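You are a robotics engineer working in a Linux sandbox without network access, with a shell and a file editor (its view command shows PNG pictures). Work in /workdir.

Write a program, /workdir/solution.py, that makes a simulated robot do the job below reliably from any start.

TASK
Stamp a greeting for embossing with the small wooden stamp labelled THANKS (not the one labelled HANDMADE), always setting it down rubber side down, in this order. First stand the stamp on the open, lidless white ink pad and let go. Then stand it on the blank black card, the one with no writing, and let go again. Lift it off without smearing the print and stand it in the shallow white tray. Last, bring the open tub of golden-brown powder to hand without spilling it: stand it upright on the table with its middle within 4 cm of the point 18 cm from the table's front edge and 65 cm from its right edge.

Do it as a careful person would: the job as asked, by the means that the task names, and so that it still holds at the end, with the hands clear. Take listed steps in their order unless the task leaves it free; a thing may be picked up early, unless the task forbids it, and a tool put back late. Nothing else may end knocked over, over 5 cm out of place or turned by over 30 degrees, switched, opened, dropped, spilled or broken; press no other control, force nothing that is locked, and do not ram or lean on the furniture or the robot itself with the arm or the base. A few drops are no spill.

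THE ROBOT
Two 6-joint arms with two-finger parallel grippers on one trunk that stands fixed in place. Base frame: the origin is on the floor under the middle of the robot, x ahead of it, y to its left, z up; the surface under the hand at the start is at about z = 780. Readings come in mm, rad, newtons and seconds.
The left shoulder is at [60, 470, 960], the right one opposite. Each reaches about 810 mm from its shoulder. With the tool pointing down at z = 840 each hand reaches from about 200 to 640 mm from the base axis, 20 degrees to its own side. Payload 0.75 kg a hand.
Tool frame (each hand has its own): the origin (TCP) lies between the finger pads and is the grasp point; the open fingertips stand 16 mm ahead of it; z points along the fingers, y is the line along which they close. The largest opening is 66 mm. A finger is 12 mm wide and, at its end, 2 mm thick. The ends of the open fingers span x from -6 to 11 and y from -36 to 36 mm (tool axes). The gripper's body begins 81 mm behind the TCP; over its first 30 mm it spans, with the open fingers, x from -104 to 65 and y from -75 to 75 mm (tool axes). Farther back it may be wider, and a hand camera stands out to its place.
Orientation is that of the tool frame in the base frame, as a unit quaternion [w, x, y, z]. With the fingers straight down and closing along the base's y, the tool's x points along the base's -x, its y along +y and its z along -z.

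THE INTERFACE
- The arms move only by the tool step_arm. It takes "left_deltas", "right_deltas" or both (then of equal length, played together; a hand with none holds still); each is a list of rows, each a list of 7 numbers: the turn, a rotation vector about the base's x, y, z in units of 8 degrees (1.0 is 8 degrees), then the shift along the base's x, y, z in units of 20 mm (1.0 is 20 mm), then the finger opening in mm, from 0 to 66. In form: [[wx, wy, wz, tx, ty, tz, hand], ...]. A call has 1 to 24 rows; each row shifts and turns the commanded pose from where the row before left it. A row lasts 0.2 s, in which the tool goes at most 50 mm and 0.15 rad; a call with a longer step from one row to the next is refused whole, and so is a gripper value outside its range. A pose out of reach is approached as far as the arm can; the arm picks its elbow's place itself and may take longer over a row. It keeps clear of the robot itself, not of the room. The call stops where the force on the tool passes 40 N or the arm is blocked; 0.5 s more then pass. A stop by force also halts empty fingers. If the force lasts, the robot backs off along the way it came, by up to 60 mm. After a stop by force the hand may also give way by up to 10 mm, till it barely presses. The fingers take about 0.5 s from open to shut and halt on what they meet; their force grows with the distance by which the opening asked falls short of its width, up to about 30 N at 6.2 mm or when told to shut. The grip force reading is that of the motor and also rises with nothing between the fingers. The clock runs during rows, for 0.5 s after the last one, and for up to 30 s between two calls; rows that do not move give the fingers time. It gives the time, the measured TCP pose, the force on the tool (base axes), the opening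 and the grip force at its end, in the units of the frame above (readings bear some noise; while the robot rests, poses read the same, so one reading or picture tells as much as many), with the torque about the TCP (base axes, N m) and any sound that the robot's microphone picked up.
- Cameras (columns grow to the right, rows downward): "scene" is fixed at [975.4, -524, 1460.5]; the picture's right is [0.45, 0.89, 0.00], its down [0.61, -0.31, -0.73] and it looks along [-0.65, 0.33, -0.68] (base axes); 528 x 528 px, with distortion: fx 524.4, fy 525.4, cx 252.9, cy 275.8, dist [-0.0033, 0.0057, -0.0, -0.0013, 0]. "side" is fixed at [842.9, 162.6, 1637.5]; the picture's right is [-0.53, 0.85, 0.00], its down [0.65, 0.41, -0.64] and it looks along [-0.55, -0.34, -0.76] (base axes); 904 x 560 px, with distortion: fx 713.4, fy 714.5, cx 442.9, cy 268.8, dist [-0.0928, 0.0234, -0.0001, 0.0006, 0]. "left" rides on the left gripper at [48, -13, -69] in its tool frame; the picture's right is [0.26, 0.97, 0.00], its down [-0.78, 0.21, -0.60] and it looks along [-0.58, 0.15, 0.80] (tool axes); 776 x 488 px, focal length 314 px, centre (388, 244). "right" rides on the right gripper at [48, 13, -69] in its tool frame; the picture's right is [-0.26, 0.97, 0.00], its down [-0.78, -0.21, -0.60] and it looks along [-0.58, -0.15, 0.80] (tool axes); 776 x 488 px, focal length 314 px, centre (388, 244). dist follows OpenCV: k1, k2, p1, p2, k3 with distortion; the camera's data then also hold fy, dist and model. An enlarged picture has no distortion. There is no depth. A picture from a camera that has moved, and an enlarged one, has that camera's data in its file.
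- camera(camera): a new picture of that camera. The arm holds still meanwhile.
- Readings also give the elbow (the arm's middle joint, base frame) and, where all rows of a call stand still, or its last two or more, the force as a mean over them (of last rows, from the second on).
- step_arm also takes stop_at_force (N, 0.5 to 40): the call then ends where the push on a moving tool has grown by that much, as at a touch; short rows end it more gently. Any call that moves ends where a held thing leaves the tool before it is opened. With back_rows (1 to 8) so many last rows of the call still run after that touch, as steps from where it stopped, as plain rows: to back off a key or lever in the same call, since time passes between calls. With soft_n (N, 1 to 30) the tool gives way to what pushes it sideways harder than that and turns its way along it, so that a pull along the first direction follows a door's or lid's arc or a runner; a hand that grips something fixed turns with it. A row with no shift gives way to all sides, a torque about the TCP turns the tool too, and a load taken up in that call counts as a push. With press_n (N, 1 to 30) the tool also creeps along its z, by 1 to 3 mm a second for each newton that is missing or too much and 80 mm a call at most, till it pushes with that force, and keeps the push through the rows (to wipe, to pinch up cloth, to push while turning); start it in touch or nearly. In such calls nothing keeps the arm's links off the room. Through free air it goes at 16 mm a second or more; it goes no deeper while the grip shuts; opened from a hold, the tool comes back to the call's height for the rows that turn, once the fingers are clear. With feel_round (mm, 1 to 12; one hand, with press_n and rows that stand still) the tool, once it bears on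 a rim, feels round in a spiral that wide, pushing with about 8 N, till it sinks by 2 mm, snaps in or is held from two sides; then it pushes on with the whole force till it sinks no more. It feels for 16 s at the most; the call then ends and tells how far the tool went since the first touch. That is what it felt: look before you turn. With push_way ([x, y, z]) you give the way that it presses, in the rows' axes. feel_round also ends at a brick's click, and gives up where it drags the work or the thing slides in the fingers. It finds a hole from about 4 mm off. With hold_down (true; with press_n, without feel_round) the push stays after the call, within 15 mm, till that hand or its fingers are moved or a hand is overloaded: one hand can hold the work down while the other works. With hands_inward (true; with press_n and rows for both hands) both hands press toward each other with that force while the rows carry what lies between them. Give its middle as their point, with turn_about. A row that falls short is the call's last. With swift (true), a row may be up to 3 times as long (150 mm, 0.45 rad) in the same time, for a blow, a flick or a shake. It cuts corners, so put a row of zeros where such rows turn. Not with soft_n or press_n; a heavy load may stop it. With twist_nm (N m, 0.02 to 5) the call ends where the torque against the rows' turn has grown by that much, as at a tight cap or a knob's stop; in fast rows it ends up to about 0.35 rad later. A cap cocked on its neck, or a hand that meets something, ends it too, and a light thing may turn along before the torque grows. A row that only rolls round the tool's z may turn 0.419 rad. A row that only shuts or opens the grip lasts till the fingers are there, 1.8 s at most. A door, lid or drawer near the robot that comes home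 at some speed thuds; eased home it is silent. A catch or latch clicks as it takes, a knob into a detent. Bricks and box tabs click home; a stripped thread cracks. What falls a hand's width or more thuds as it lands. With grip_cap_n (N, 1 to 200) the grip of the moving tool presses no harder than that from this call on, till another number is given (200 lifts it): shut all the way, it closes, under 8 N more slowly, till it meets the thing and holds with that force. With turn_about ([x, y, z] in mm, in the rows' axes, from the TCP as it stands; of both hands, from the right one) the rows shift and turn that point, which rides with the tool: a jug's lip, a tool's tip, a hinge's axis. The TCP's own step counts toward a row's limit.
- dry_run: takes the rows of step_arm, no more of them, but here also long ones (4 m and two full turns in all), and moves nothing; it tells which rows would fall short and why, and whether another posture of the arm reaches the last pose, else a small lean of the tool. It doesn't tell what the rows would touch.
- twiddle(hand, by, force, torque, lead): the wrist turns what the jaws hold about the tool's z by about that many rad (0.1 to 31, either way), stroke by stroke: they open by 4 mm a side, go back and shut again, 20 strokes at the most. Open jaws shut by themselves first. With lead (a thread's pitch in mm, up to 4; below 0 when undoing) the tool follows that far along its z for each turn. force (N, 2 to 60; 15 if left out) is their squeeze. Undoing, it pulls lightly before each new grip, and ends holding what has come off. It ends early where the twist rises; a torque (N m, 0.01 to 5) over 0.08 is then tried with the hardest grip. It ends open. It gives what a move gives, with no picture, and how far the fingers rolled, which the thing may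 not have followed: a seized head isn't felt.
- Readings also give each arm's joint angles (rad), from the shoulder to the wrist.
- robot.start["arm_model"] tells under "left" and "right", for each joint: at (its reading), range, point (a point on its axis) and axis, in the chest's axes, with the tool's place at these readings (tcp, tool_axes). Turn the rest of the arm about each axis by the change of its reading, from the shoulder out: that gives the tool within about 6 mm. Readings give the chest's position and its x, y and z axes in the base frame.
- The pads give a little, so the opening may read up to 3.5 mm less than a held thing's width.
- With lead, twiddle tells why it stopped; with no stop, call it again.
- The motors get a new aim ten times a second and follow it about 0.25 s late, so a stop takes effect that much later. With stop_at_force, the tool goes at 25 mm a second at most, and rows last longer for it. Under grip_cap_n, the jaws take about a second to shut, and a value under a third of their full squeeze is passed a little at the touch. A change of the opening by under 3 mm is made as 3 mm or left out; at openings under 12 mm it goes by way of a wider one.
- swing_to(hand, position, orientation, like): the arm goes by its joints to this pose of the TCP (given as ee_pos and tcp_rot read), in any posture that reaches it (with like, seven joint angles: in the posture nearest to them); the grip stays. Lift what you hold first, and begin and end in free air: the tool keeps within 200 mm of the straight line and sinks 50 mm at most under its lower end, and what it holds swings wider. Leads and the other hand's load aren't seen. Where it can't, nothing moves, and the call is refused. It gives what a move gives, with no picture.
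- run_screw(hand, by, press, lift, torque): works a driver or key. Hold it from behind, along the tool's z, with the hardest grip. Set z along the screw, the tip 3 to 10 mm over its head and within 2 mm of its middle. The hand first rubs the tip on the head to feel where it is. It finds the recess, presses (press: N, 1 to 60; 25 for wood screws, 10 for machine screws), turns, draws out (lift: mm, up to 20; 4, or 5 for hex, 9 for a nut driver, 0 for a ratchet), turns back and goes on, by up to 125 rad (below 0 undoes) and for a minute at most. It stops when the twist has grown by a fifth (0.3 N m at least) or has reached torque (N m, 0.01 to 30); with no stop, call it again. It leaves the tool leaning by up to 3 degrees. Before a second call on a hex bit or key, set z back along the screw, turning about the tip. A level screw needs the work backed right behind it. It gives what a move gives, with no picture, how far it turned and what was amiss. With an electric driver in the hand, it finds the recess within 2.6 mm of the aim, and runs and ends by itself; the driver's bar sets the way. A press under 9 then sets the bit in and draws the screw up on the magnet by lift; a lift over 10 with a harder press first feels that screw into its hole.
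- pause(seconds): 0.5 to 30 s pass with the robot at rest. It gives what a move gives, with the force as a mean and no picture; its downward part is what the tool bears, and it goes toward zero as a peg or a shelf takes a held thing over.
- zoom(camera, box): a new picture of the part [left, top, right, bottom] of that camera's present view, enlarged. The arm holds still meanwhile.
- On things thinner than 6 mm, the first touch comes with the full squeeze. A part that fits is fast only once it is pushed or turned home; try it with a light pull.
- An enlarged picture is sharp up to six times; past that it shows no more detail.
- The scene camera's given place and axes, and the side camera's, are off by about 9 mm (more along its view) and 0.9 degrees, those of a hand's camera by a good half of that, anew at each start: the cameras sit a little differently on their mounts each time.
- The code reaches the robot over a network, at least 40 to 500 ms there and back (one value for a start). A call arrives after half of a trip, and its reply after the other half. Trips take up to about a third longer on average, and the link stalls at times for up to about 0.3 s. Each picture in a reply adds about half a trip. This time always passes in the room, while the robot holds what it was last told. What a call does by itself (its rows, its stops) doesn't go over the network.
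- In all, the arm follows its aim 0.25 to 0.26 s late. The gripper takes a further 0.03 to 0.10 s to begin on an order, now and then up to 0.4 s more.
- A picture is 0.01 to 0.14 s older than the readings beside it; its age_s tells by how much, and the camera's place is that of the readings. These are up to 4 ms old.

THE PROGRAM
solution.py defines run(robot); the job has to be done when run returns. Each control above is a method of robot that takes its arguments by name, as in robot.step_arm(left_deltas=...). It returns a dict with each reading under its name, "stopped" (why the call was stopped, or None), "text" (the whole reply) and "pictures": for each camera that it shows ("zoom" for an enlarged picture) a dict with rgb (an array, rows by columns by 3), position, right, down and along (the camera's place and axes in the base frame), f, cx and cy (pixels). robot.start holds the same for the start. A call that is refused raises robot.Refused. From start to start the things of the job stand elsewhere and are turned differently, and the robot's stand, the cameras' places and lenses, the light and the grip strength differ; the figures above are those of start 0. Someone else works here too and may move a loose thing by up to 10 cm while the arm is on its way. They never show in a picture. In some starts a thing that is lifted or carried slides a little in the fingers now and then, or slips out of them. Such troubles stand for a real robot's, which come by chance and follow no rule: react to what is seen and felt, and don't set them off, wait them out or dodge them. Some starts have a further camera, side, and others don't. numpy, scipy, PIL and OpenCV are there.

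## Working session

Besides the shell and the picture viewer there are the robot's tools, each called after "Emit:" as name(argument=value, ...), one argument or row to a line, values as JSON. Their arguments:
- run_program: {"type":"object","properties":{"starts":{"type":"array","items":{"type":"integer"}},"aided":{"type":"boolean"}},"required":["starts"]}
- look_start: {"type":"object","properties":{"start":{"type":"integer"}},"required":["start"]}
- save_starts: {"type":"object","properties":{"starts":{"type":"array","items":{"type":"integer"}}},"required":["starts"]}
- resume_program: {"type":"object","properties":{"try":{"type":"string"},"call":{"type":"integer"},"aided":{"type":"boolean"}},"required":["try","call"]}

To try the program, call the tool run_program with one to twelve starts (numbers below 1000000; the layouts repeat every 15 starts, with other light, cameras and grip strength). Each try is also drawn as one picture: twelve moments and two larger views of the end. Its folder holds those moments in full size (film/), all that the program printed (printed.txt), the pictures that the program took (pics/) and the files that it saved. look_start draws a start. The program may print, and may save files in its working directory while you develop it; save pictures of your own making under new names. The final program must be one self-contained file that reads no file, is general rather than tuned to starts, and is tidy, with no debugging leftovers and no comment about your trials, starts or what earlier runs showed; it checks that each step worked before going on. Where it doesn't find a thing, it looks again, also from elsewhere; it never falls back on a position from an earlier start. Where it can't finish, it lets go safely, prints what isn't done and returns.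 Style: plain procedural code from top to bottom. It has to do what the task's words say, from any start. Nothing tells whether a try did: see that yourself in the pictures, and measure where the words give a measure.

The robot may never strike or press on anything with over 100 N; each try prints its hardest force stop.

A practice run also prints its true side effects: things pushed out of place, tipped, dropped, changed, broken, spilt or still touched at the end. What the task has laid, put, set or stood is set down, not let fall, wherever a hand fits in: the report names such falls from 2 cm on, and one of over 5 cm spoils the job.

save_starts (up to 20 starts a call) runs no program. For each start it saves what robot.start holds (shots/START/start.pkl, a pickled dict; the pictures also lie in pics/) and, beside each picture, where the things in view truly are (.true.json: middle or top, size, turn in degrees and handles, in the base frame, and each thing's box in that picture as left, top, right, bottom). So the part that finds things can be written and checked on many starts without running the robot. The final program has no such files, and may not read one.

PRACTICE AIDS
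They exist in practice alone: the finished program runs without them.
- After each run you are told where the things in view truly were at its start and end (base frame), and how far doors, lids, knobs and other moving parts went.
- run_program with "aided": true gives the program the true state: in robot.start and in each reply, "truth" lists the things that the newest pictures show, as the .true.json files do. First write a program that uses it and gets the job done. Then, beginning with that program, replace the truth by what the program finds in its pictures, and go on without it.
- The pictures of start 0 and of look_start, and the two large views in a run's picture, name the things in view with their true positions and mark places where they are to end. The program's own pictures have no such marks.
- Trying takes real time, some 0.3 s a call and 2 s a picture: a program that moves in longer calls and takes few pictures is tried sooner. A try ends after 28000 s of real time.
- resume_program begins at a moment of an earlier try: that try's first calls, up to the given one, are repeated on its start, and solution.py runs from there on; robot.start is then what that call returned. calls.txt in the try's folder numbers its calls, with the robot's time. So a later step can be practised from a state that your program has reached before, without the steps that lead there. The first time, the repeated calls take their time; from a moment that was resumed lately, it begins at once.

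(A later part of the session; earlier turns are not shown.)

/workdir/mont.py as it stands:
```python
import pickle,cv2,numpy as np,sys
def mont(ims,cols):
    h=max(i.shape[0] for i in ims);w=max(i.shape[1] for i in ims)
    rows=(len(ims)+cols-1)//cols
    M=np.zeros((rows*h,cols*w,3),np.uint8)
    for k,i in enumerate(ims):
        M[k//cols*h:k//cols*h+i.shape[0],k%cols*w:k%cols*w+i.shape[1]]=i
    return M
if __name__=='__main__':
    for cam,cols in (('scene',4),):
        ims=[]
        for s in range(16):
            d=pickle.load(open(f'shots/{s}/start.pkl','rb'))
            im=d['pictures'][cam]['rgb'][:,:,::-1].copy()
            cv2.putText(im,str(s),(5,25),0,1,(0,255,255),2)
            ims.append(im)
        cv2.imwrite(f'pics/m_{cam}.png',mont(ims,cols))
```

View /workdir/pics/m_scene.png

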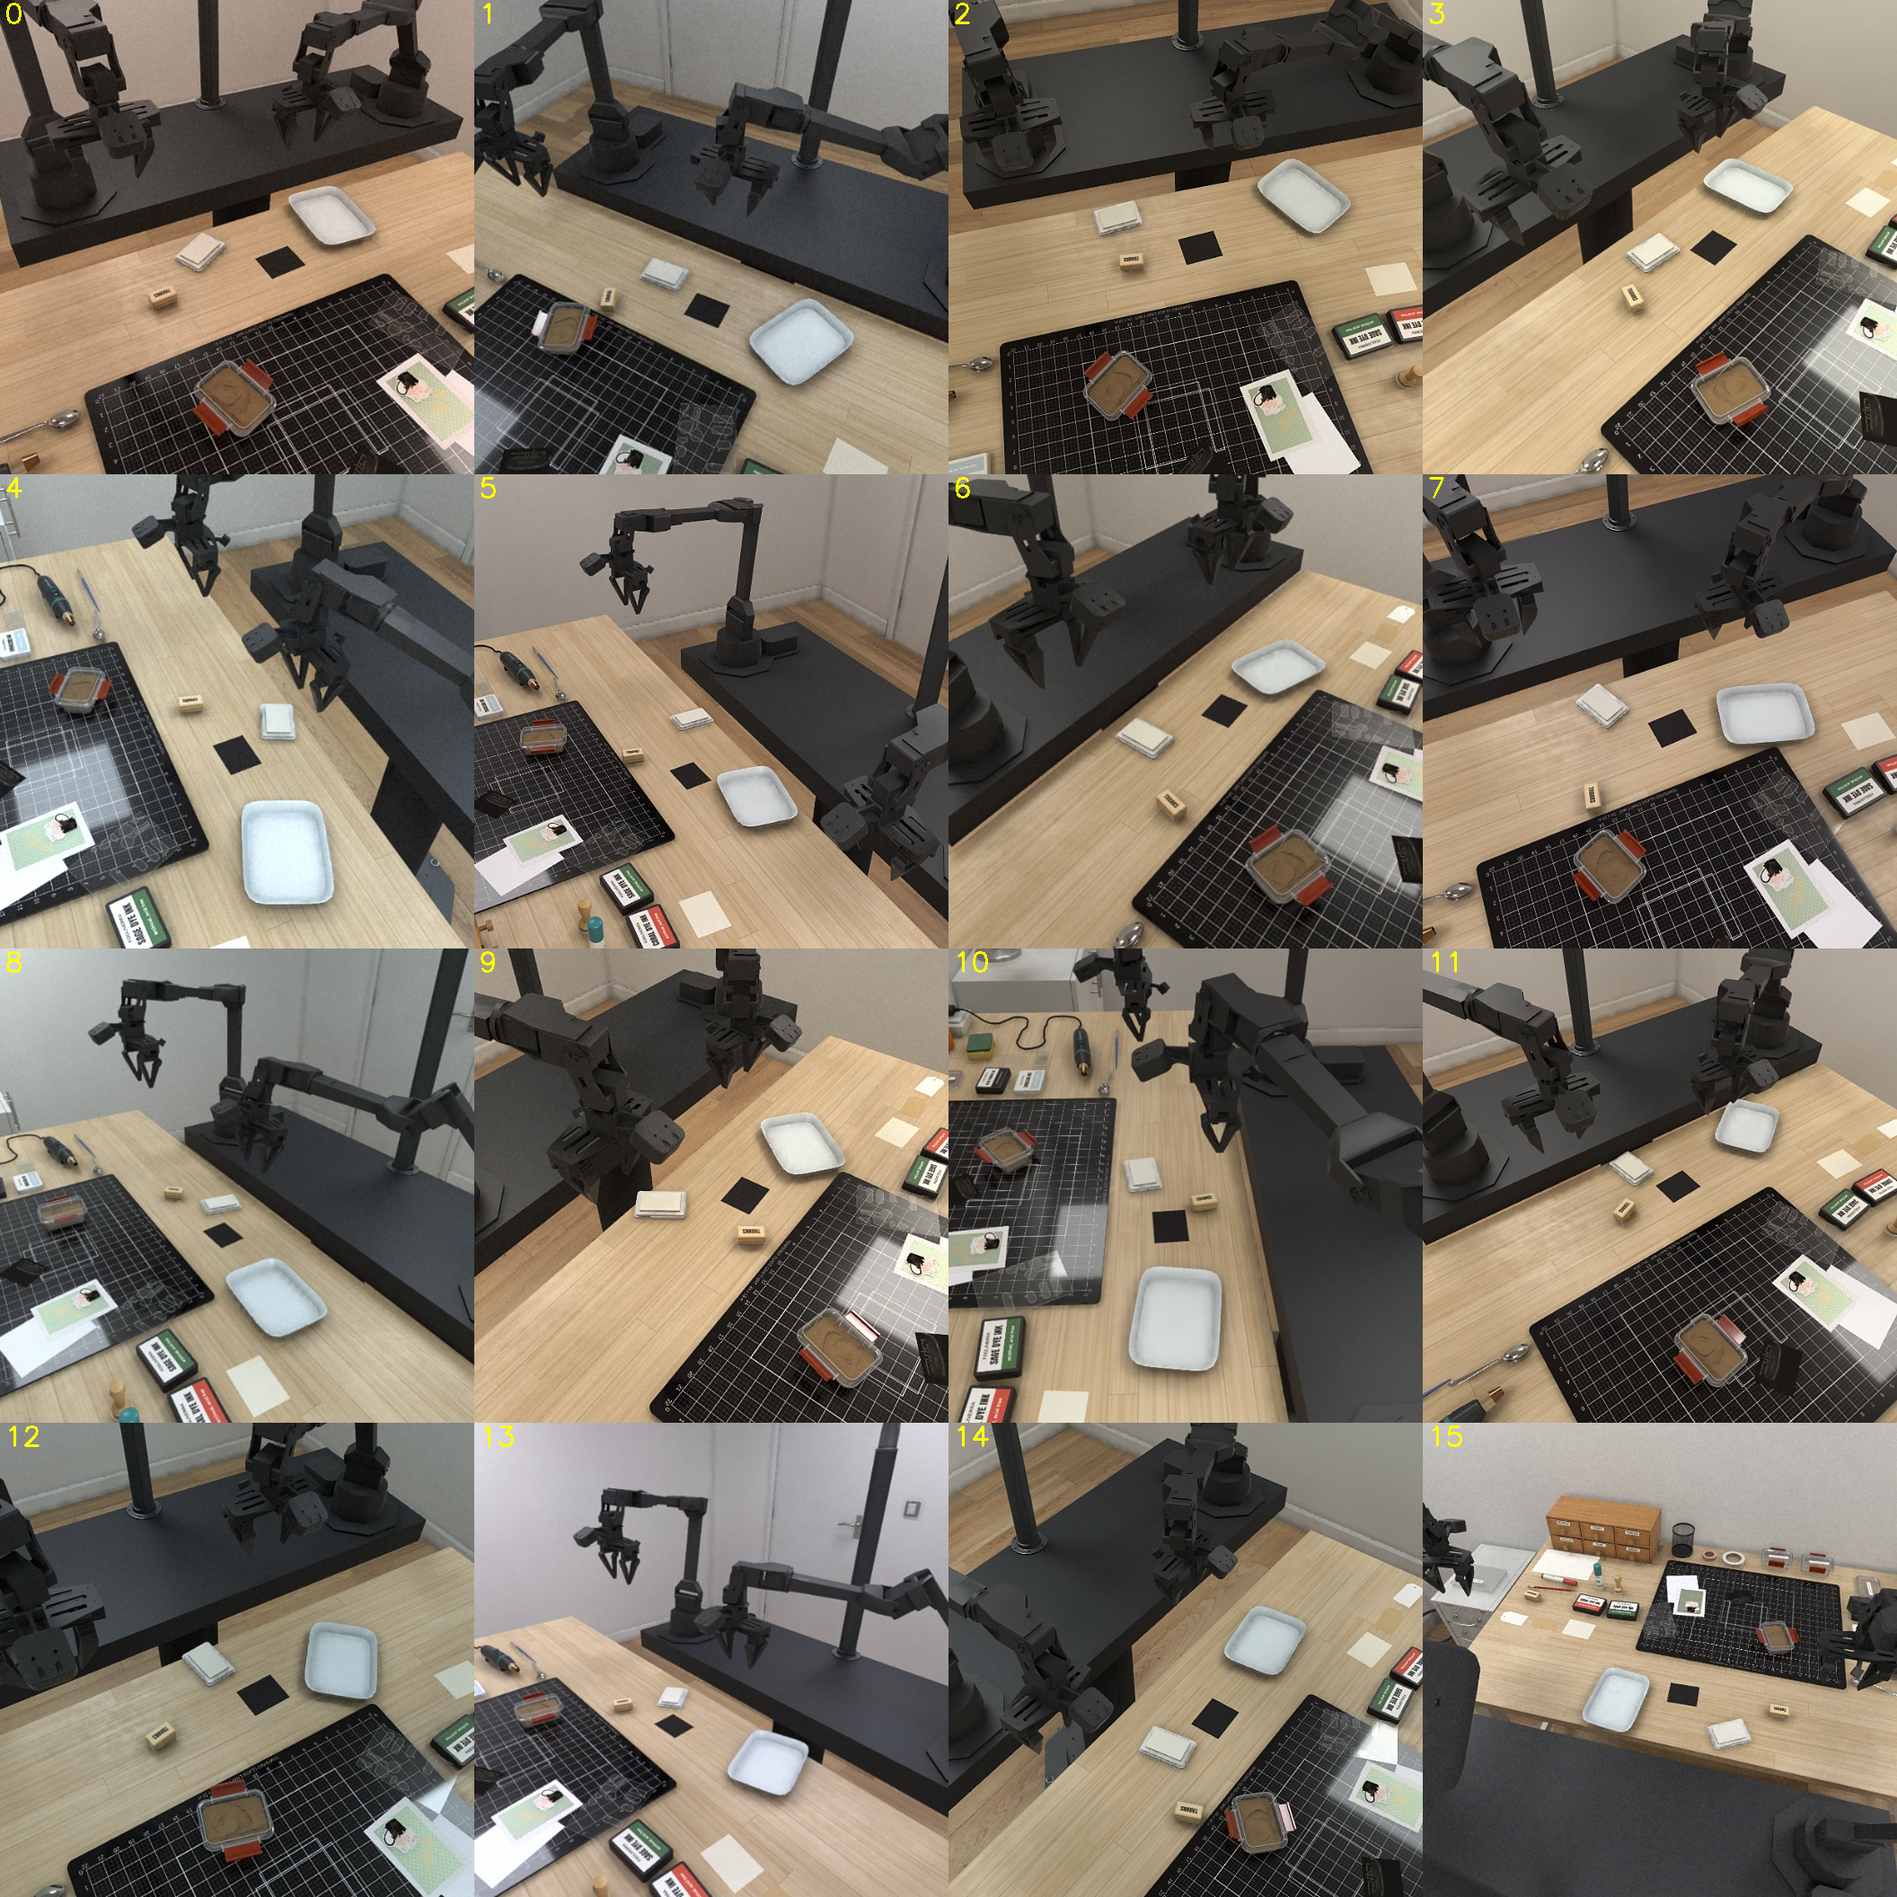

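```bash
cd /workdir; cat > m2.py <<'E'
import pickle,cv2,numpy as np
from mont import mont
ims=[]
for s in (1,4,9,10,14,15):
    d=pickle.load(open(f'shots/{s}/start.pkl','rb'))
    im=d['pictures']['right']['rgb'][:,:,::-1].copy()
    cv2.putText(im,str(s),(5,25),0,1,(0,255,255),2)
    ims.append(im)
cv2.imwrite('pics/m_right.png',mont(ims,2))
for s in range(20):
    d=pickle.load(open(f'shots/{s}/start.pkl','rb'))
    print(s,[(c,p['rgb'].shape[:2],p['f'],p['cx'],p['cy'],p.get('model')) for c,p in d['pictures'].items() if c!='side'])
E
python3 m2.py; python3 -c "
import json
for t in json.load(open('/workdir/shots/15/pics/000_scene.true.json'))['things']: print(t['name'],t.get('centre',t.get('top')),t.get('size'),t.get('yaw'))"
```

```text
0 [('scene', (528, 528), 524.4, 252.9, 275.8, 'radial'), ('right', (488, 776), 313.6, 388.0, 244.0, None), ('left', (488, 776), 313.6, 388.0, 244.0, None)]
1 [('scene', (528, 528), 485.5, 252.9, 275.8, 'radial'), ('right', (488, 776), 313.6, 388.0, 244.0, None), ('left', (488, 776), 313.6, 388.0, 244.0, None)]
2 [('scene', (528, 528), 526.2, 252.9, 275.8, 'radial'), ('right', (488, 776), 313.6, 388.0, 244.0, None), ('left', (488, 776), 313.6, 388.0, 244.0, None)]
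3 [('scene', (528, 528), 532.8, 252.9, 275.8, 'radial'), ('right', (488, 776), 313.6, 388.0, 244.0, None), ('left', (488, 776), 313.6, 388.0, 244.0, None)]
4 [('scene', (528, 528), 596.3, 252.9, 275.8, 'radial'), ('right', (488, 776), 313.6, 388.0, 244.0, None), ('left', (488, 776), 313.6, 388.0, 244.0, None)]
5 [('scene', (528, 528), 727.2, 252.9, 275.8, 'radial'), ('right', (488, 776), 313.6, 388.0, 244.0, None), ('left', (488, 776), 313.6, 388.0, 244.0, None)]
6 [('scene', (528, 528), 545.0, 252.9, 275.8, 'radial'), ('right', (488, 776), 313.6, 388.0, 244.0, None), ('left', (488, 776), 313.6, 388.0, 244.0, None)]
7 [('scene', (528, 528), 523.6, 252.9, 275.8, 'radial'), ('right', (488, 776), 313.6, 388.0, 244.0, None), ('left', (488, 776), 313.6, 388.0, 244.0, None)]
8 [('scene', (528, 528), 469.3, 252.9, 275.8, 'radial'), ('right', (488, 776), 313.6, 388.0, 244.0, None), ('left', (488, 776), 313.6, 388.0, 244.0, None)]
9 [('scene', (528, 528), 559.3, 252.9, 275.8, 'radial'), ('right', (488, 776), 313.6, 388.0, 244.0, None), ('left', (488, 776), 313.6, 388.0, 244.0, None)]
10 [('scene', (528, 528), 585.1, 252.9, 275.8, 'radial'), ('right', (488, 776), 313.6, 388.0, 244.0, None), ('left', (488, 776), 313.6, 388.0, 244.0, None)]
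11 [('scene', (528, 528), 489.9, 252.9, 275.8, 'radial'), ('right', (488, 776), 313.6, 388.0, 244.0, None), ('left', (488, 776), 313.6, 388.0, 244.0, None)]
12 [('scene', (528, 528), 533.6, 252.9, 275.8, 'radial'), ('right', (488, 776), 313.6, 388.0, 244.0, None), ('left', (488, 776), 313.6, 388.0, 244.0, None)]
13 [('scene', (528, 528), 435.6, 252.9, 275.8, 'radial'), ('right', (488, 776), 313.6, 388.0, 244.0, None), ('left', (488, 776), 313.6, 388.0, 244.0, None)]
14 [('scene', (528, 528), 727.2, 252.9, 275.8, 'radial'), ('right', (488, 776), 313.6, 388.0, 244.0, None), ('left', (488, 776), 313.6, 388.0, 244.0, None)]
15 [('scene', (528, 528), 430.1, 252.9, 275.8, 'radial'), ('right', (488, 776), 313.6, 388.0, 244.0, None), ('left', (488, 776), 313.6, 388.0, 244.0, None)]
16 [('scene', (528, 528), 479.3, 252.9, 275.8, 'radial'), ('right', (488, 776), 313.6, 388.0, 244.0, None), ('left', (488, 776), 313.6, 388.0, 244.0, None)]
17 [('scene', (528, 528), 549.9, 252.9, 275.8, 'radial'), ('right', (488, 776), 313.6, 388.0, 244.0, None), ('left', (488, 776), 313.6, 388.0, 244.0, None)]
18 [('scene', (528, 528), 506.6, 252.9, 275.8, 'radial'), ('right', (488, 776), 313.6, 388.0, 244.0, None), ('left', (488, 776), 313.6, 388.0, 244.0, None)]
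19 [('scene', (528, 528), 558.8, 252.9, 275.8, 'radial'), ('right', (488, 776), 313.6, 388.0, 244.0, None), ('left', (488, 776), 313.6, 388.0, 244.0, None)]
thanks wood stamp [398.0, -374.0, 793.0] [50.0, 28.0, 26.0] -87.0
clear ink pad [306.0, -257.0, 787.0] [98.0, 68.0, 15.0] -61.0
blank black card [400.0, -120.0, 780.0] None None
powder catch tray [332.0, 49.0, 791.0] [189.0, 140.0, 21.0] -5.0
champagne powder tub [648.0, -350.0, 807.0] [77.0, 110.0, 42.0] -72.0
table front strip [375.0, -250.0, 780.0] [1400.0, 240.0] -90.0
white gift tag [560.0, 475.0, 780.0] None None
kraft gift tag [560.0, 365.0, 780.0] None None
handmade wood stamp [660.0, 450.0, 793.0] [50.0, 28.0, 26.0] -98.0
blank cream card [565.0, 250.0, 780.0] None None
powder spoon [550.0, -635.0, 787.0] [140.0, 29.0, 14.0] 82.0
left clip [632.0, -302.0, 822.0] None None
right clip [665.0, -400.0, 816.0] None None
pencil [722.0, 410.0, 784.0] [172.0, 8.0, 8.0] -84.0
coral ink lid [670.0, 250.0, 793.0] [98.0, 68.0, 14.0] -94.0
coral ink pad [670.0, 250.0, 787.0] [98.0, 68.0, 15.0] -94.0
```

View /workdir/pics/m_right.png

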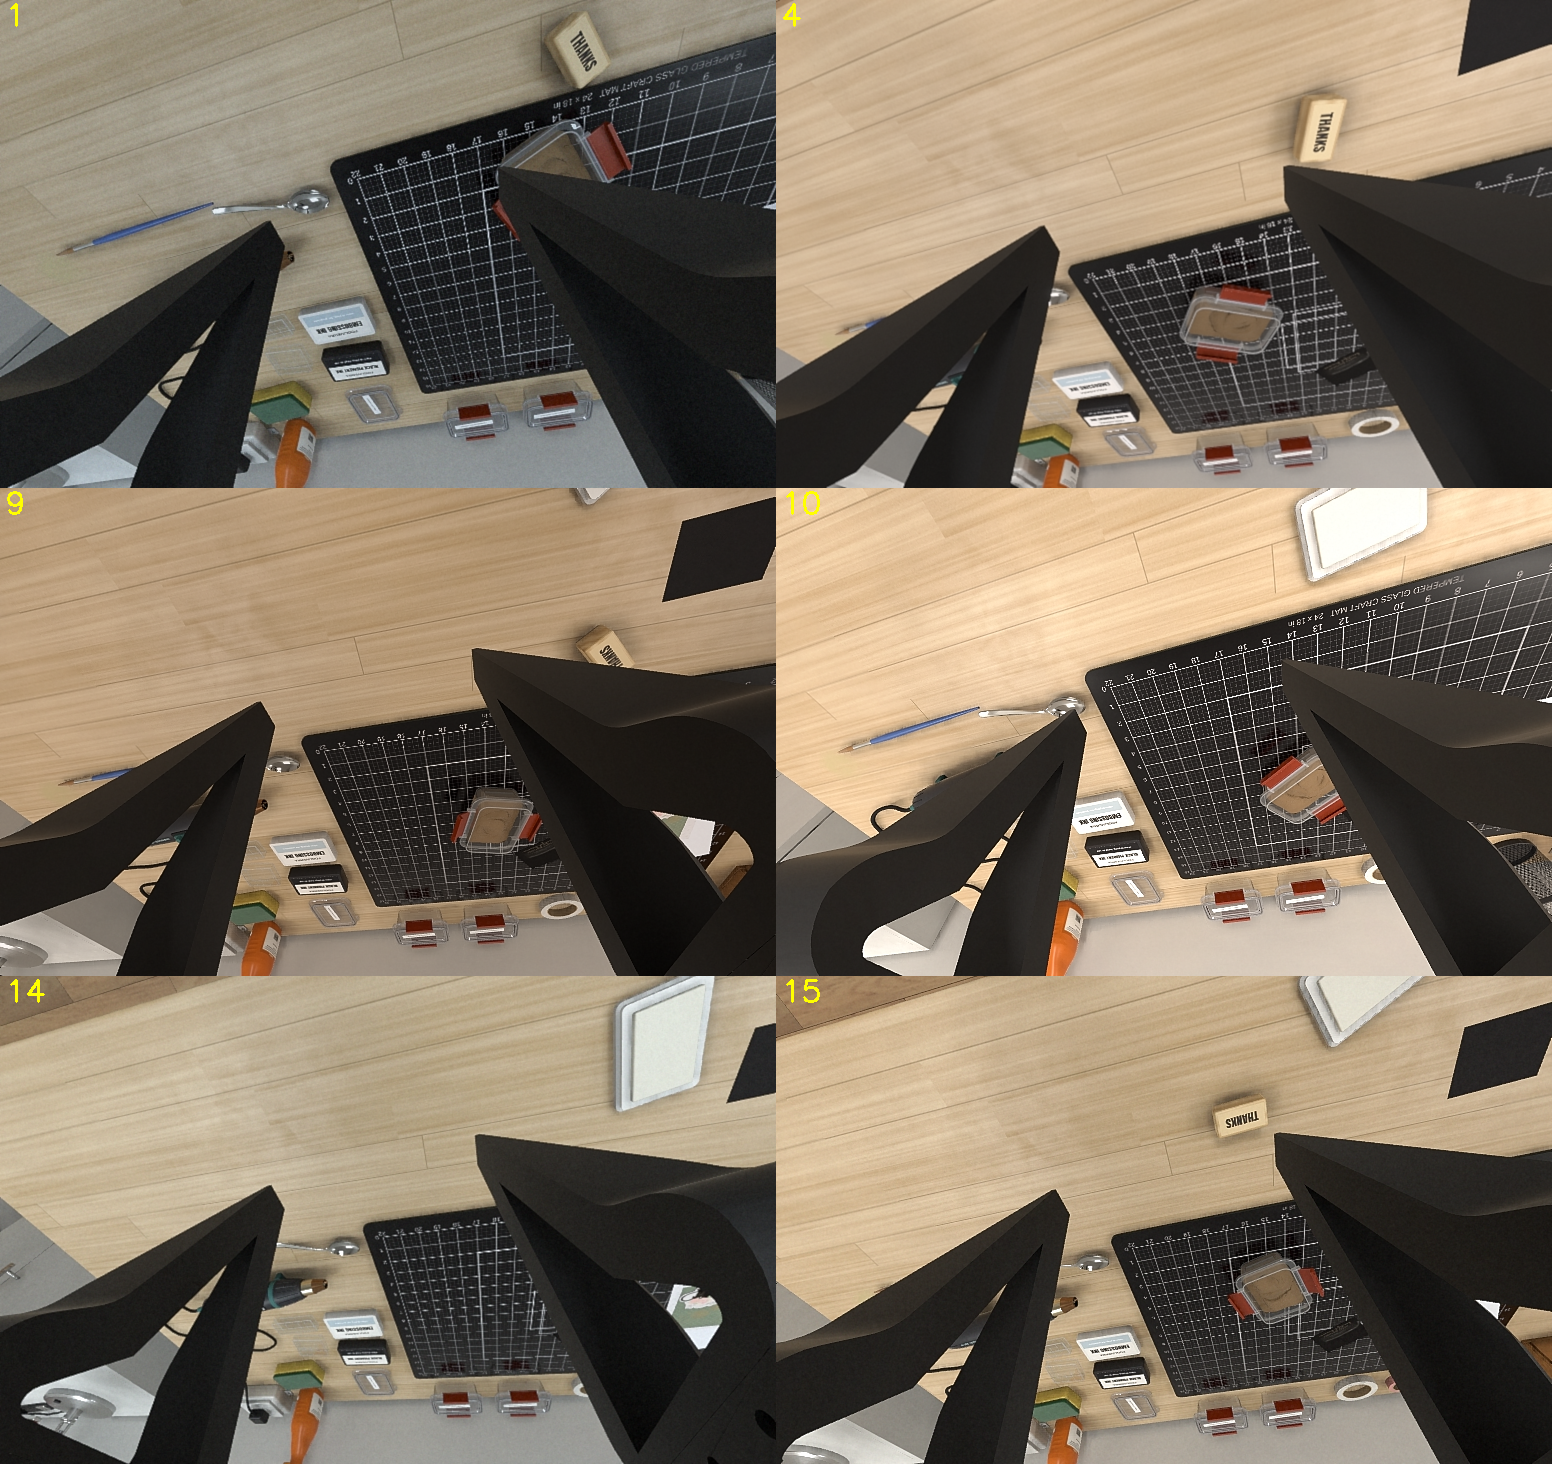

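```bash
cd /workdir; mkdir -p dev; cat > dev/base.py <<'E'
import numpy as np, cv2, pickle, time
from scipy.spatial.transform import Rotation as Rot
def qmat(q): return Rot.from_quat([q[1],q[2],q[3],q[0]]).as_matrix()
def rotv(v): return Rot.from_rotvec(v).as_matrix()
def logr(R): return Rot.from_matrix(R).as_rotvec()
DOWN=np.diag([-1.,1,-1])
def tool(yaw,tilt=0):
    return rotv([0,0,np.radians(yaw)])@rotv([0,-np.radians(tilt),0])@DOWN
class S: pass
def init(robot):
    s=S(); s.robot=robot; s.last=robot.start; s.log=[]
    s.cmd={h:(np.array(robot.start[h+'_ee_pos'],float),qmat(robot.start[h+'_tcp_rot'])) for h in('left','right')}
    s.grip={'left':66,'right':66}
    return s
def pose(r,h): return np.array(r[h+'_ee_pos'],float),qmat(r[h+'_tcp_rot'])
def move(s,h,p,R,step=30,hold=1,**kw):
    p0,R0=s.cmd[h]; d=np.array(p,float)-p0; w=logr(R@R0.T)
    n=int(max(1,np.ceil(np.linalg.norm(d)/step),np.ceil(np.linalg.norm(w)/0.12)))
    rows=[list(w/n/np.radians(8))+list(d/n/20)+[s.grip[h]]]*n+[[0]*6+[s.grip[h]]]*hold
    for i in range(0,len(rows),24):
        r=s.robot.step_arm(**{h+'_deltas':rows[i:i+24]},**kw)
        if r['stopped']: print('STOP',r['stopped']); break
    s.cmd[h]=(np.array(p,float),R); s.last=r
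    pm,Rm=pose(r,h)
    print(h,'t',r['time'],'cmd',np.round(p,1),'err',np.round(pm-p,1),'rot',np.round(np.degrees(logr(Rm@R.T)),2),'F',r[h+'_wrist_force'],'w',r[h+'_gripper_width'],list(r.get('pictures',{})))
    return r
def snap(s,cam,tag='',box=None):
    r=s.robot.camera(camera=cam) if box is None else s.robot.zoom(camera=cam,box=box)
    rec=dict(s.last); rec.update(r); rec['tag']=tag; rec['cam']=cam; rec['cmd']=dict(s.cmd)
    s.log.append(rec); return r
def dump(s): pickle.dump((s.robot.start,s.log),open('log.pkl','wb'))
E
cat > dev/e1.py <<'E'
def run(robot):
    s=init(robot)
    T={t['name']:t for t in robot.start['truth']} if isinstance(robot.start['truth'],list) else None
    print(type(robot.start['truth']), str(robot.start['truth'])[:300])
    r=move(s,'left',[330,400,1040],tool(0))
    print(r['text']); print(r.keys())
    r=snap(s,'right','first'); print(r['text']); print(r.keys())
    for p,y,t in [([450,-400,1000],0,0),([550,-350,950],0,0),([600,-350,900],10,15),([600,-250,950],20,15),([600,-150,950],35,25),([550,-50,950],40,25),
                  ([500,-300,950],45,0),([500,-300,950],90,0),([500,-300,950],-45,0),([500,-300,950],-90,0),([500,-300,950],0,0),([500,-300,950],0,-20),([500,-300,950],0,20),
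                  ([398,-374,900],3,0),([398,-374,850],3,0),([398,-374,830],3,0),([306,-257,870],0,0),([400,-120,860],30,0),([332,30,880],60,20),([332,-200,1000],0,-25),
                  ([350,-700,1000],-45,0),([400,-850,1000],-90,0)]:
        move(s,'right',p,tool(y,t)); snap(s,'right',f'{p} {y} {t}')
        if p==[398,-374,830] or p==[600,-350,900]:
            r=snap(s,'right','zoom',[260,80,520,300]); print({k:(v if k!='rgb' else v.shape) for k,v in r['pictures']['zoom'].items()})
    move(s,'right',[400,-400,900],tool(0))
    for d in (0,1,2,3,4,5,6,5,4,3,2,1,0):
        move(s,'right',[400,-400+d,900],tool(0),hold=0)
    for d in (0,1,2,3,4,5,6,5,4,3,2,1,0):
        move(s,'right',[400+d,-400,900],tool(0),hold=0)
    for d in (0,2,4,6,8,10,8,6,4,2,0):
        move(s,'right',[400,-400,900+d],tool(0),hold=0)
    for g in (50,40,28,10,0):
        s.grip['right']=g; move(s,'right',[400,-400,900],tool(0),hold=3); snap(s,'right',f'grip {g}')
    dump(s)
E
cat dev/base.py dev/e1.py > solution.py
```

```text
(no output)
```

Emit:
run_program(
  starts=[0],
  aided=true,
)

```text
start 0: the program ran to its end; ended at 98 s after 96 calls; force stops 0; side effects: none; picture: runs/002_start0/film.png
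truly, at the start (base frame, mm): thanks wood stamp middle [398.0, -374.0, 793.0], turned -87.0 degrees; clear ink pad middle [306.0, -257.0, 787.0], turned -61.0 degrees; blank black card middle [400.0, -120.0, 780.0], its own corners [[365.0, -81.0, 780.0], [369.0, -163.0, 780.0], [435.0, -159.0, 780.0], [431.0, -77.0, 780.0]], 100% lying open; powder catch tray middle [332.0, 49.0, 791.0], turned -5.0 degrees; champagne powder tub middle [648.0, -350.0, 807.0], turned -72.0 degrees; table front strip top [375.0, -250.0, 780.0], turned -90.0 degrees; thank you stamp middle [600.0, 19.0, 788.0], turned -90.0 degrees; left clip middle [632.0, -302.0, 822.0], turned to 62.0 degrees (shut 0.0, open 95.0); right clip middle [665.0, -400.0, 816.0], turned to 96.0 degrees (shut 0.0, open 95.0); love stamp middle [618.0, 27.0, 788.0], turned -90.0 degrees; dandelion seed stamp middle [618.0, -44.0, 788.0], turned -90.0 degrees; powder spoon middle [550.0, -635.0, 787.0], turned 82.0 degrees; big dandelion stamp middle [629.0, -31.0, 788.0], turned -90.0 degrees; second dandelion stamp middle [630.0, -12.0, 788.0], turned -90.0 degrees; clear stamp sheet middle [658.0, 17.0, 786.0], turned -66.0 degrees; blank cream card middle [565.0, 250.0, 780.0], its own corners [[535.0, 297.0, 780.0], [529.0, 207.0, 780.0], [595.0, 203.0, 780.0], [601.0, 292.0, 780.0]], 100% lying open
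truly, at the end (base frame, mm): thanks wood stamp middle [398.0, -374.0, 793.0], turned -87.0 degrees; clear ink pad middle [306.0, -257.0, 787.0], turned -61.0 degrees; blank black card middle [400.0, -120.0, 780.0], its own corners [[365.0, -81.0, 780.0], [369.0, -163.0, 780.0], [435.0, -159.0, 780.0], [431.0, -77.0, 780.0]], 100% lying open; powder catch tray middle [332.0, 49.0, 791.0], turned -5.0 degrees; champagne powder tub middle [648.0, -350.0, 807.0], turned -72.0 degrees; table front strip top [375.0, -250.0, 780.0], turned -90.0 degrees; left clip middle [632.0, -302.0, 822.0], turned to 62.0 degrees (shut 0.0, open 95.0); right clip middle [665.0, -400.0, 816.0], turned to 96.0 degrees (shut 0.0, open 95.0); powder spoon middle [550.0, -635.0, 787.0], turned 82.0 degrees; kraft gift tag middle [560.0, 365.0, 780.0], its own corners [[535.0, 391.0, 780.0], [540.0, 321.0, 780.0], [586.0, 325.0, 780.0], [581.0, 394.0, 780.0]], 100% lying open; blank cream card middle [565.0, 250.0, 780.0], its own corners [[535.0, 297.0, 780.0], [529.0, 207.0, 780.0], [595.0, 203.0, 780.0], [601.0, 292.0, 780.0]], 100% lying open; heat tool switch middle [625.0, -754.0, 835.0], slid to 0.0 (shut 0.0, open 8.0); heat tool middle [625.0, -751.0, 805.0], turned -82.0 degrees; clear ink lid middle [750.0, -630.0, 787.0], turned -90.0 degrees; dandelion seed stamp middle [618.0, -44.0, 788.0], turned -90.0 degrees
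truly, parts that move: left clip turns from 0 (shut) to 95 (open) degrees: 62 at the start, 62 to 62 on the way, 62 at the end; right clip turns from 0 (shut) to 95 (open) degrees: 96 at the start, 96 to 96 on the way, 96 at the end; heat tool switch slides from 0 (shut) to 8 (open) mm: 0 at the start, 0 to 0 on the way, 0 at the end
-12.7, -1.8, -2.3] w 65.9 []
right t 75.4 cmd [ 406 -400  900] err [-5.1 -1.   1. ] rot [ 0.11 -0.11 -0.23] F [-13.8, -3.0, -2.2] w 65.9 []
right t 76.2 cmd [ 405 -400  900] err [-3.9 -1.   0.8] rot [ 0.11 -0.11 -0.23] F [-9.3, -2.6, 0.5] w 65.9 []
right t 77.0 cmd [ 404 -400  900] err [-2.8 -1.   0.8] rot [ 0.11 -0.11 -0.23] F [-1.4, -0.2, 3.3] w 65.9 []
right t 77.8 cmd [ 403 -400  900] err [-1.6 -0.9  0.7] rot [ 0.11 -0.23 -0.23] F [5.0, 1.2, 3.6] w 65.9 []
right t 78.6 cmd [ 402 -400  900] err [-0.8 -0.9  0.6] rot [ 0.11 -0.11 -0.23] F [7.0, 1.3, 2.8] w 65.9 []
right t 79.4 cmd [ 401 -400  900] err [-0.6  0.1  0.2] rot [ 0.11 -0.11 -0.23] F [8.0, 0.5, 2.8] w 65.9 []
right t 80.2 cmd [ 400 -400  900] err [-1.2 -0.1 -1.1] rot [ 0.    0.23 -0.11] F [8.8, 1.9, 1.2] w 65.9 []
right t 81.0 cmd [ 400 -400  900] err [-1.4 -0.2 -1.2] rot [ 0.    0.23 -0.11] F [8.0, 2.5, 0.3] w 65.9 []
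right t 81.8 cmd [ 400 -400  902] err [-2.7 -0.5 -3.1] rot [-0.11  0.57 -0.11] F [0.4, -0.6, -4.0] w 65.9 []
right t 82.6 cmd [ 400 -400  904] err [-3.4 -0.7 -4.9] rot [-0.11  0.8  -0.11] F [-0.7, -0.8, -5.7] w 65.9 []
right t 83.4 cmd [ 400 -400  906] err [-4.1 -0.7 -6.6] rot [-0.11  1.15 -0.11] F [-4.7, 0.2, -7.4] w 65.9 []
right t 84.2 cmd [ 400 -400  908] err [-4.  -1.  -7.5] rot [-0.23  1.15 -0.11] F [-4.8, -0.2, -7.4] w 65.9 []
right t 85.0 cmd [ 400 -400  910] err [-4.6 -0.9 -8.4] rot [-0.23  1.49 -0.11] F [-2.3, 0.0, -8.6] w 65.9 []
right t 85.8 cmd [ 400 -400  908] err [-4.4 -1.  -6.2] rot [-0.23  1.38 -0.11] F [1.2, 1.5, -2.9] w 65.9 []
right t 86.6 cmd [ 400 -400  906] err [-3.  -0.7 -4.2] rot [-0.11  1.15 -0.11] F [3.2, 1.7, -1.7] w 65.9 []
right t 87.4 cmd [ 400 -400  904] err [-1.7 -0.9 -2.3] rot [-0.11  0.69 -0.11] F [5.9, 1.5, 0.5] w 65.9 []
right t 88.2 cmd [ 400 -400  902] err [-0.6 -0.5 -0.4] rot [ 0.    0.34 -0.11] F [5.6, 2.0, 2.9] w 65.9 []
right t 89.0 cmd [ 400 -400  900] err [ 0.5 -0.3  1.6] rot [ 0.11  0.   -0.11] F [5.1, 1.6, 4.0] w 65.9 []
right t 90.6 cmd [ 400 -400  900] err [ 0.1 -0.5  1.2] rot [0.11 0.11 0.  ] F [5.6, 2.2, 4.4] w 49.9 []
right t 92.4 cmd [ 400 -400  900] err [-0.1 -0.3  1. ] rot [0.11 0.11 0.  ] F [2.1, 0.7, 1.5] w 40.0 []
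right t 93.9 cmd [ 400 -400  900] err [-0.3 -0.4  0.8] rot [ 0.11  0.11 -0.11] F [1.4, 0.2, 1.4] w 28.2 []
right t 95.7 cmd [ 400 -400  900] err [-0.4 -0.4  0.7] rot [0.11 0.23 0.  ] F [-0.5, 0.2, 1.0] w 9.9 []
right t 97.4 cmd [ 400 -400  900] err [-0.4 -0.5  0.7] rot [0.11 0.23 0.  ] F [-1.6, 1.0, 1.5] w 0.0 []
```

```bash
cd /workdir; ls runs/002_start0 runs/002_start0/pics | head -20; cut -c1-330 runs/002_start0/printed.txt | head -96
```

```text
runs/002_start0:
calls.txt
film
film.png
log.pkl
pics
printed.txt
solution.py

runs/002_start0/pics:
000_left.json
000_left.png
000_right.json
000_right.png
000_scene.json
000_scene.png
000_side.json
000_side.png
002_right.json
002_right.png
<class 'list'> [{'name': 'thanks wood stamp', 'centre': [398.0, -374.0, 793.0], 'size': [50.0, 28.0, 26.0], 'yaw': -87.0, 'tilt': 0, 'foot_top_z': [780.0, 806.0]}, {'name': 'clear ink pad', 'centre': [306.0, -257.0, 787.0], 'size': [98.0, 68.0, 15.0], 'yaw': -61.0, 'tilt': 0, 'foot_top_z': [780.0, 795.0]}, {'name'
left t 3.9 cmd [ 330  400 1040] err [ 3.2 -1.   7.6] rot [-0.92  0.69  0.  ] F [12.2, -3.7, 2.4] w 65.9 []
time: 3.9
left_ee_pos: [333.2, 399.0, 1047.6]
left_tcp_rot: [-0.006, 0.0, 1.0, -0.008]
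left_wrist_force: [12.2, -3.7, 2.4]
left_ft_torque: [0.04, -0.34, 0.02]
left_gripper_width: 65.9
left_finger_force: 0.1
left_joint angles: [0.241, -0.246, 0.0, 1.878, 0.019, 1.52, 0.239]
left_elbow: [44.9, 473.9, 1264.8]
right_ee_pos: [363.5, -413.5, 1054.4]
right_tcp_rot: [-0.005, 0.0, 1.0, -0.002]
right_wrist_force: [-0.8, -0.7, -2.9]
right_ft_torque: [0.01, -0.34, -0.01]
right_gripper_width: 65.9
right_finger_force: 0.1
right_joint angles: [0.185, -0.161, 0.0, 1.768, -0.002, 1.545, 0.183]
right_elbow: [71.0, -467.8, 1266.0]
left joints allow a turn about the tool's z of: [3.142, -2.793]
chest position: [-0.0, -0.0, 959.7]
chest axes: [[1.0, 0.0, 0.0], [0.0, 1.0, 0.0], [0.0, 0.0, 1.0]]
dict_keys(['stopped', 'text', 'time', 'left_ee_pos', 'left_tcp_rot', 'left_wrist_force', 'left_ft_torque', 'left_gripper_width', 'left_finger_force', 'left_joint angles', 'left_elbow', 'right_ee_pos', 'right_tcp_rot', 'right_wrist_force', 'right_ft_torque', 'right_gripper_width', 'right_finger_force', 'right_joint angles', 'righ
taken
dict_keys(['stopped', 'text', 'taken', 'truth', 'pictures'])
right t 5.6 cmd [ 450 -400 1000] err [-3.9  0.2  0.4] rot [0.   0.34 0.  ] F [-13.3, -1.9, -3.2] w 65.9 []
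right t 7.5 cmd [ 550 -350  950] err [-5.3 -2.6 -1.4] rot [0.   0.23 0.11] F [-20.6, -5.6, -5.5] w 65.9 []
right t 9.1 cmd [ 600 -350  900] err [-3.5 -0.7  1.8] rot [ 0.31 -0.09 -0.  ] F [4.2, 1.6, 6.0] w 65.9 []
{'position': array([ 530.9, -349.9,  956.8]), 'right': array([0.0763, 0.9943, 0.0733]), 'down': array([ 0.6189, -0.1049,  0.7785]), 'along': array([ 0.7818, -0.0141, -0.6234]), 'f': 695.5, 'cx': 383.6, 'cy': 363.8, 'age_s': 0.037, 'rgb': (488, 776, 3)}
right t 11.0 cmd [ 600 -250  950] err [-0.8 -3.6 -2.8] rot [ 0.04  0.08 -0.14] F [-24.0, -9.2, -5.1] w 65.9 []
right t 12.8 cmd [ 600 -150  950] err [-2.9 -4.2 -5.9] rot [-0.21  0.85 -0.29] F [-21.9, -12.8, -3.3] w 65.9 []
right t 14.5 cmd [550 -50 950] err [-0.5 -1.9 -5.5] rot [-0.16  0.36  0.12] F [-24.4, -21.5, -6.1] w 65.9 []
right t 17.3 cmd [ 500 -300  950] err [ -1.7   1.3 -14.1] rot [-0.1   1.45  0.18] F [18.4, 7.9, -1.5] w 65.9 []
right t 19.6 cmd [ 500 -300  950] err [ -3.1  -0.8 -11.8] rot [ 0.    2.27 -0.16] F [-0.5, -0.3, -2.3] w 65.9 []
right t 24.6 cmd [ 500 -300  950] err [ -2.7  -1.9 -13.2] rot [-1.13  1.46  0.33] F [-0.4, -0.6, -4.7] w 65.9 []
right t 26.9 cmd [ 500 -300  950] err [ -1.8  -1.6 -10. ] rot [-1.3   1.46  0.49] F [-1.1, -1.5, -1.5] w 65.9 []
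right t 30.7 cmd [ 500 -300  950] err [ -1.1   0.  -11.3] rot [-0.46  1.15  0.  ] F [7.3, 2.9, -0.6] w 65.9 []
right t 32.2 cmd [ 500 -300  950] err [-2.5 -0.3 -2.2] rot [-0.43 -0.19  0.19] F [-24.6, -7.6, -5.3] w 65.9 []
right t 34.4 cmd [ 500 -300  950] err [ -0.8  -1.1 -12.8] rot [-0.7   1.24 -0.01] F [16.6, 6.6, 0.4] w 65.9 []
right t 36.3 cmd [ 398 -374  900] err [-2.3 -0.3 -5. ] rot [-0.24  0.57 -0.02] F [14.1, 3.9, -2.8] w 65.9 []
right t 37.7 cmd [ 398 -374  850] err [-1.8  0.1  5.9] rot [ 0.13 -0.68 -0.02] F [3.8, 1.6, 6.2] w 65.9 []
right t 38.8 cmd [ 398 -374  830] err [-1.8 -0.5  7.9] rot [ 0.13 -0.68 -0.02] F [3.4, 0.6, 6.2] w 65.9 []
{'position': array([ 346.6, -364.6,  907. ]), 'right': array([0.2045, 0.9789, 0.0057]), 'down': array([ 0.7785, -0.1661,  0.6053]), 'along': array([ 0.5935, -0.1193, -0.796 ]), 'f': 695.5, 'cx': 383.6, 'cy': 363.8, 'age_s': 0.048, 'rgb': (488, 776, 3)}
right t 41.1 cmd [ 306 -257  870] err [-5.6 -4.9 -7.1] rot [-0.92  0.8   0.  ] F [2.7, 0.7, -7.8] w 65.9 []
right t 43.3 cmd [ 400 -120  860] err [-3.1 -3.5 -3.8] rot [-0.17  0.19 -0.34] F [-12.8, -13.6, 0.0] w 65.9 []
right t 45.4 cmd [332  30 880] err [-1.3 -7.3 -3.2] rot [-0.74  0.74 -0.38] F [-8.3, -17.2, 1.6] w 65.9 []
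right t 48.6 cmd [ 332 -200 1000] err [  2.7   2.  -12. ] rot [-1.09  0.77  0.36] F [15.4, 11.7, 1.0] w 65.9 []
right t 52.9 cmd [ 350 -700 1000] err [-0.1  1.4 -0.9] rot [0.11 0.57 0.18] F [-10.3, 9.1, -4.2] w 65.9 []
right t 55.3 cmd [ 400 -850 1000] err [ 3.   2.6 -2.9] rot [-0.    0.32  0.65] F [-17.6, 18.2, -8.7] w 65.9 []
right t 59.4 cmd [ 400 -400  900] err [-0.3 -2.8  1.8] rot [ 0.11 -0.46 -0.34] F [0.6, -0.7, 5.1] w 65.9 []
right t 60.2 cmd [ 400 -400  900] err [-0.4 -2.8  1.7] rot [ 0.11 -0.46 -0.34] F [-1.2, 0.1, 5.4] w 65.9 []
right t 61.0 cmd [ 400 -399  900] err [-0.8 -2.6  1.6] rot [ 0.11 -0.46 -0.23] F [-3.0, -0.9, 3.2] w 65.9 []
right t 61.8 cmd [ 400 -398  900] err [-0.9 -2.9  1.2] rot [ 0.11 -0.46 -0.11] F [-5.9, -2.7, 2.4] w 65.9 []
right t 62.6 cmd [ 400 -397  900] err [-1.1 -3.2  1.1] rot [ 0.11 -0.46 -0.11] F [-5.6, -2.8, 1.5] w 65.9 []
right t 63.4 cmd [ 400 -396  900] err [-1.1 -3.1  1. ] rot [ 0.11 -0.46 -0.23] F [-7.2, -3.0, -0.1] w 65.9 []
right t 64.2 cmd [ 400 -395  900] err [-1.5 -2.2  1.2] rot [ 0.11 -0.34 -0.23] F [-9.7, -2.9, -0.8] w 65.9 []
right t 65.0 cmd [ 400 -394  900] err [-1.8 -2.6  1.3] rot [ 0.11 -0.34 -0.23] F [-6.1, -2.3, -0.9] w 65.9 []
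right t 65.8 cmd [ 400 -395  900] err [-1.8 -1.6  1.3] rot [ 0.11 -0.34 -0.23] F [-4.1, 0.1, 0.0] w 65.9 []
right t 66.6 cmd [ 400 -396  900] err [-1.8 -0.6  1.3] rot [ 0.11 -0.34 -0.23] F [-3.7, -0.1, 0.3] w 65.9 []
right t 67.4 cmd [ 400 -397  900] err [-1.5 -0.1  1.2] rot [ 0.11 -0.34 -0.23] F [-1.2, 0.5, 0.4] w 65.9 []
right t 68.2 cmd [ 400 -398  900] err [-1.5  0.7  1.1] rot [ 0.11 -0.34 -0.23] F [-1.3, -0.3, 0.7] w 65.9 []
right t 69.0 cmd [ 400 -399  900] err [-1.4  0.3  1. ] rot [ 0.11 -0.34 -0.23] F [0.0, 1.3, 1.7] w 65.9 []
right t 69.8 cmd [ 400 -400  900] err [-1.3  0.7  0.9] rot [ 0.11 -0.34 -0.23] F [-1.1, 1.0, -0.7] w 65.9 []
right t 70.6 cmd [ 400 -400  900] err [-1.4  0.4  0.9] rot [ 0.11 -0.23 -0.23] F [-0.1, 1.1, -1.0] w 65.9 []
right t 71.4 cmd [ 401 -400  900] err [-2.1 -0.7  0.8] rot [ 0.11 -0.23 -0.23] F [-2.8, -0.6, 1.3] w 65.9 []
right t 72.2 cmd [ 402 -400  900] err [-3.  -0.7  0.8] rot [ 0.11 -0.23 -0.23] F [-8.4, -1.0, -0.5] w 65.9 []
right t 73.0 cmd [ 403 -400  900] err [-3.7 -0.6  0.6] rot [ 0.11 -0.23 -0.23] F [-14.0, -2.2, -2.9] w 65.9 []
right t 73.8 cmd [ 404 -400  900] err [-3.8 -1.1  1.4] rot [ 0.11 -0.23 -0.23] F [-13.6, -1.0, -1.9] w 65.9 []
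right t 74.6 cmd [ 405 -400  900] err [-4.6 -1.1  1.5] rot [ 0.11 -0.23 -0.23] F [-12.7, -1.8, -2.3] w 65.9 []
right t 75.4 cmd [ 406 -400  900] err [-5.1 -1.   1. ] rot [ 0.11 -0.11 -0.23] F [-13.8, -3.0, -2.2] w 65.9 []
right t 76.2 cmd [ 405 -400  900] err [-3.9 -1.   0.8] rot [ 0.11 -0.11 -0.23] F [-9.3, -2.6, 0.5] w 65.9 []
right t 77.0 cmd [ 404 -400  900] err [-2.8 -1.   0.8] rot [ 0.11 -0.11 -0.23] F [-1.4, -0.2, 3.3] w 65.9 []
right t 77.8 cmd [ 403 -400  900] err [-1.6 -0.9  0.7] rot [ 0.11 -0.23 -0.23] F [5.0, 1.2, 3.6] w 65.9 []
right t 78.6 cmd [ 402 -400  900] err [-0.8 -0.9  0.6] rot [ 0.11 -0.11 -0.23] F [7.0, 1.3, 2.8] w 65.9 []
right t 79.4 cmd [ 401 -400  900] err [-0.6  0.1  0.2] rot [ 0.11 -0.11 -0.23] F [8.0, 0.5, 2.8] w 65.9 []
right t 80.2 cmd [ 400 -400  900] err [-1.2 -0.1 -1.1] rot [ 0.    0.23 -0.11] F [8.8, 1.9, 1.2] w 65.9 []
right t 81.0 cmd [ 400 -400  900] err [-1.4 -0.2 -1.2] rot [ 0.    0.23 -0.11] F [8.0, 2.5, 0.3] w 65.9 []
right t 81.8 cmd [ 400 -400  902] err [-2.7 -0.5 -3.1] rot [-0.11  0.57 -0.11] F [0.4, -0.6, -4.0] w 65.9 []
right t 82.6 cmd [ 400 -400  904] err [-3.4 -0.7 -4.9] rot [-0.11  0.8  -0.11] F [-0.7, -0.8, -5.7] w 65.9 []
right t 83.4 cmd [ 400 -400  906] err [-4.1 -0.7 -6.6] rot [-0.11  1.15 -0.11] F [-4.7, 0.2, -7.4] w 65.9 []
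right t 84.2 cmd [ 400 -400  908] err [-4.  -1.  -7.5] rot [-0.23  1.15 -0.11] F [-4.8, -0.2, -7.4] w 65.9 []
right t 85.0 cmd [ 400 -400  910] err [-4.6 -0.9 -8.4] rot [-0.23  1.49 -0.11] F [-2.3, 0.0, -8.6] w 65.9 []
right t 85.8 cmd [ 400 -400  908] err [-4.4 -1.  -6.2] rot [-0.23  1.38 -0.11] F [1.2, 1.5, -2.9] w 65.9 []
right t 86.6 cmd [ 400 -400  906] err [-3.  -0.7 -4.2] rot [-0.11  1.15 -0.11] F [3.2, 1.7, -1.7] w 65.9 []
right t 87.4 cmd [ 400 -400  904] err [-1.7 -0.9 -2.3] rot [-0.11  0.69 -0.11] F [5.9, 1.5, 0.5] w 65.9 []
right t 88.2 cmd [ 400 -400  902] err [-0.6 -0.5 -0.4] rot [ 0.    0.34 -0.11] F [5.6, 2.0, 2.9] w 65.9 []
right t 89.0 cmd [ 400 -400  900] err [ 0.5 -0.3  1.6] rot [ 0.11  0.   -0.11] F [5.1, 1.6, 4.0] w 65.9 []
right t 90.6 cmd [ 400 -400  900] err [ 0.1 -0.5  1.2] rot [0.11 0.11 0.  ] F [5.6, 2.2, 4.4] w 49.9 []
right t 92.4 cmd [ 400 -400  900] err [-0.1 -0.3  1. ] rot [0.11 0.11 0.  ] F [2.1, 0.7, 1.5] w 40.0 []
right t 93.9 cmd [ 400 -400  900] err [-0.3 -0.4  0.8] rot [ 0.11  0.11 -0.11] F [1.4, 0.2, 1.4] w 28.2 []
right t 95.7 cmd [ 400 -400  900] err [-0.4 -0.4  0.7] rot [0.11 0.23 0.  ] F [-0.5, 0.2, 1.0] w 9.9 []
right t 97.4 cmd [ 400 -400  900] err [-0.4 -0.5  0.7] rot [0.11 0.23 0.  ] F [-1.6, 1.0, 1.5] w 0.0 []
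```

```bash
cd /workdir; cp mont.py dev/; cat > dev/showlog.py <<'E'
import pickle,cv2,numpy as np,sys
from mont import mont
st,log=pickle.load(open(sys.argv[1]+'/log.pkl','rb'))
idx=[int(a) for a in sys.argv[3].split(',')]
ims=[]
for i in idx:
    r=log[i]; p=list(r['pictures'].values())[0]
    im=p['rgb'][:,:,::-1].copy(); cv2.putText(im,f"{i} {r['tag']}",(5,20),0,.6,(255,0,0),2); ims.append(im)
cv2.imwrite('pics/v.png',mont(ims,int(sys.argv[2])))
if len(sys.argv)>4: print([(i,r['tag']) for i,r in enumerate(log)])
E
python3 dev/showlog.py runs/002_start0 2 3,4,16,17,18,19,20,21 1
```

```text
[(0, 'first'), (1, '[450, -400, 1000] 0 0'), (2, '[550, -350, 950] 0 0'), (3, '[600, -350, 900] 10 15'), (4, 'zoom'), (5, '[600, -250, 950] 20 15'), (6, '[600, -150, 950] 35 25'), (7, '[550, -50, 950] 40 25'), (8, '[500, -300, 950] 45 0'), (9, '[500, -300, 950] 90 0'), (10, '[500, -300, 950] -45 0'), (11, '[500, -300, 950] -90 0'), (12, '[500, -300, 950] 0 0'), (13, '[500, -300, 950] 0 -20'), (14, '[500, -300, 950] 0 20'), (15, '[398, -374, 900] 3 0'), (16, '[398, -374, 850] 3 0'), (17, '[398, -374, 830] 3 0'), (18, 'zoom'), (19, '[306, -257, 870] 0 0'), (20, '[400, -120, 860] 30 0'), (21, '[332, 30, 880] 60 20'), (22, '[332, -200, 1000] 0 -25'), (23, '[350, -700, 1000] -45 0'), (24, '[400, -850, 1000] -90 0'), (25, 'grip 50'), (26, 'grip 40'), (27, 'grip 28'), (28, 'grip 10'), (29, 'grip 0')]
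```

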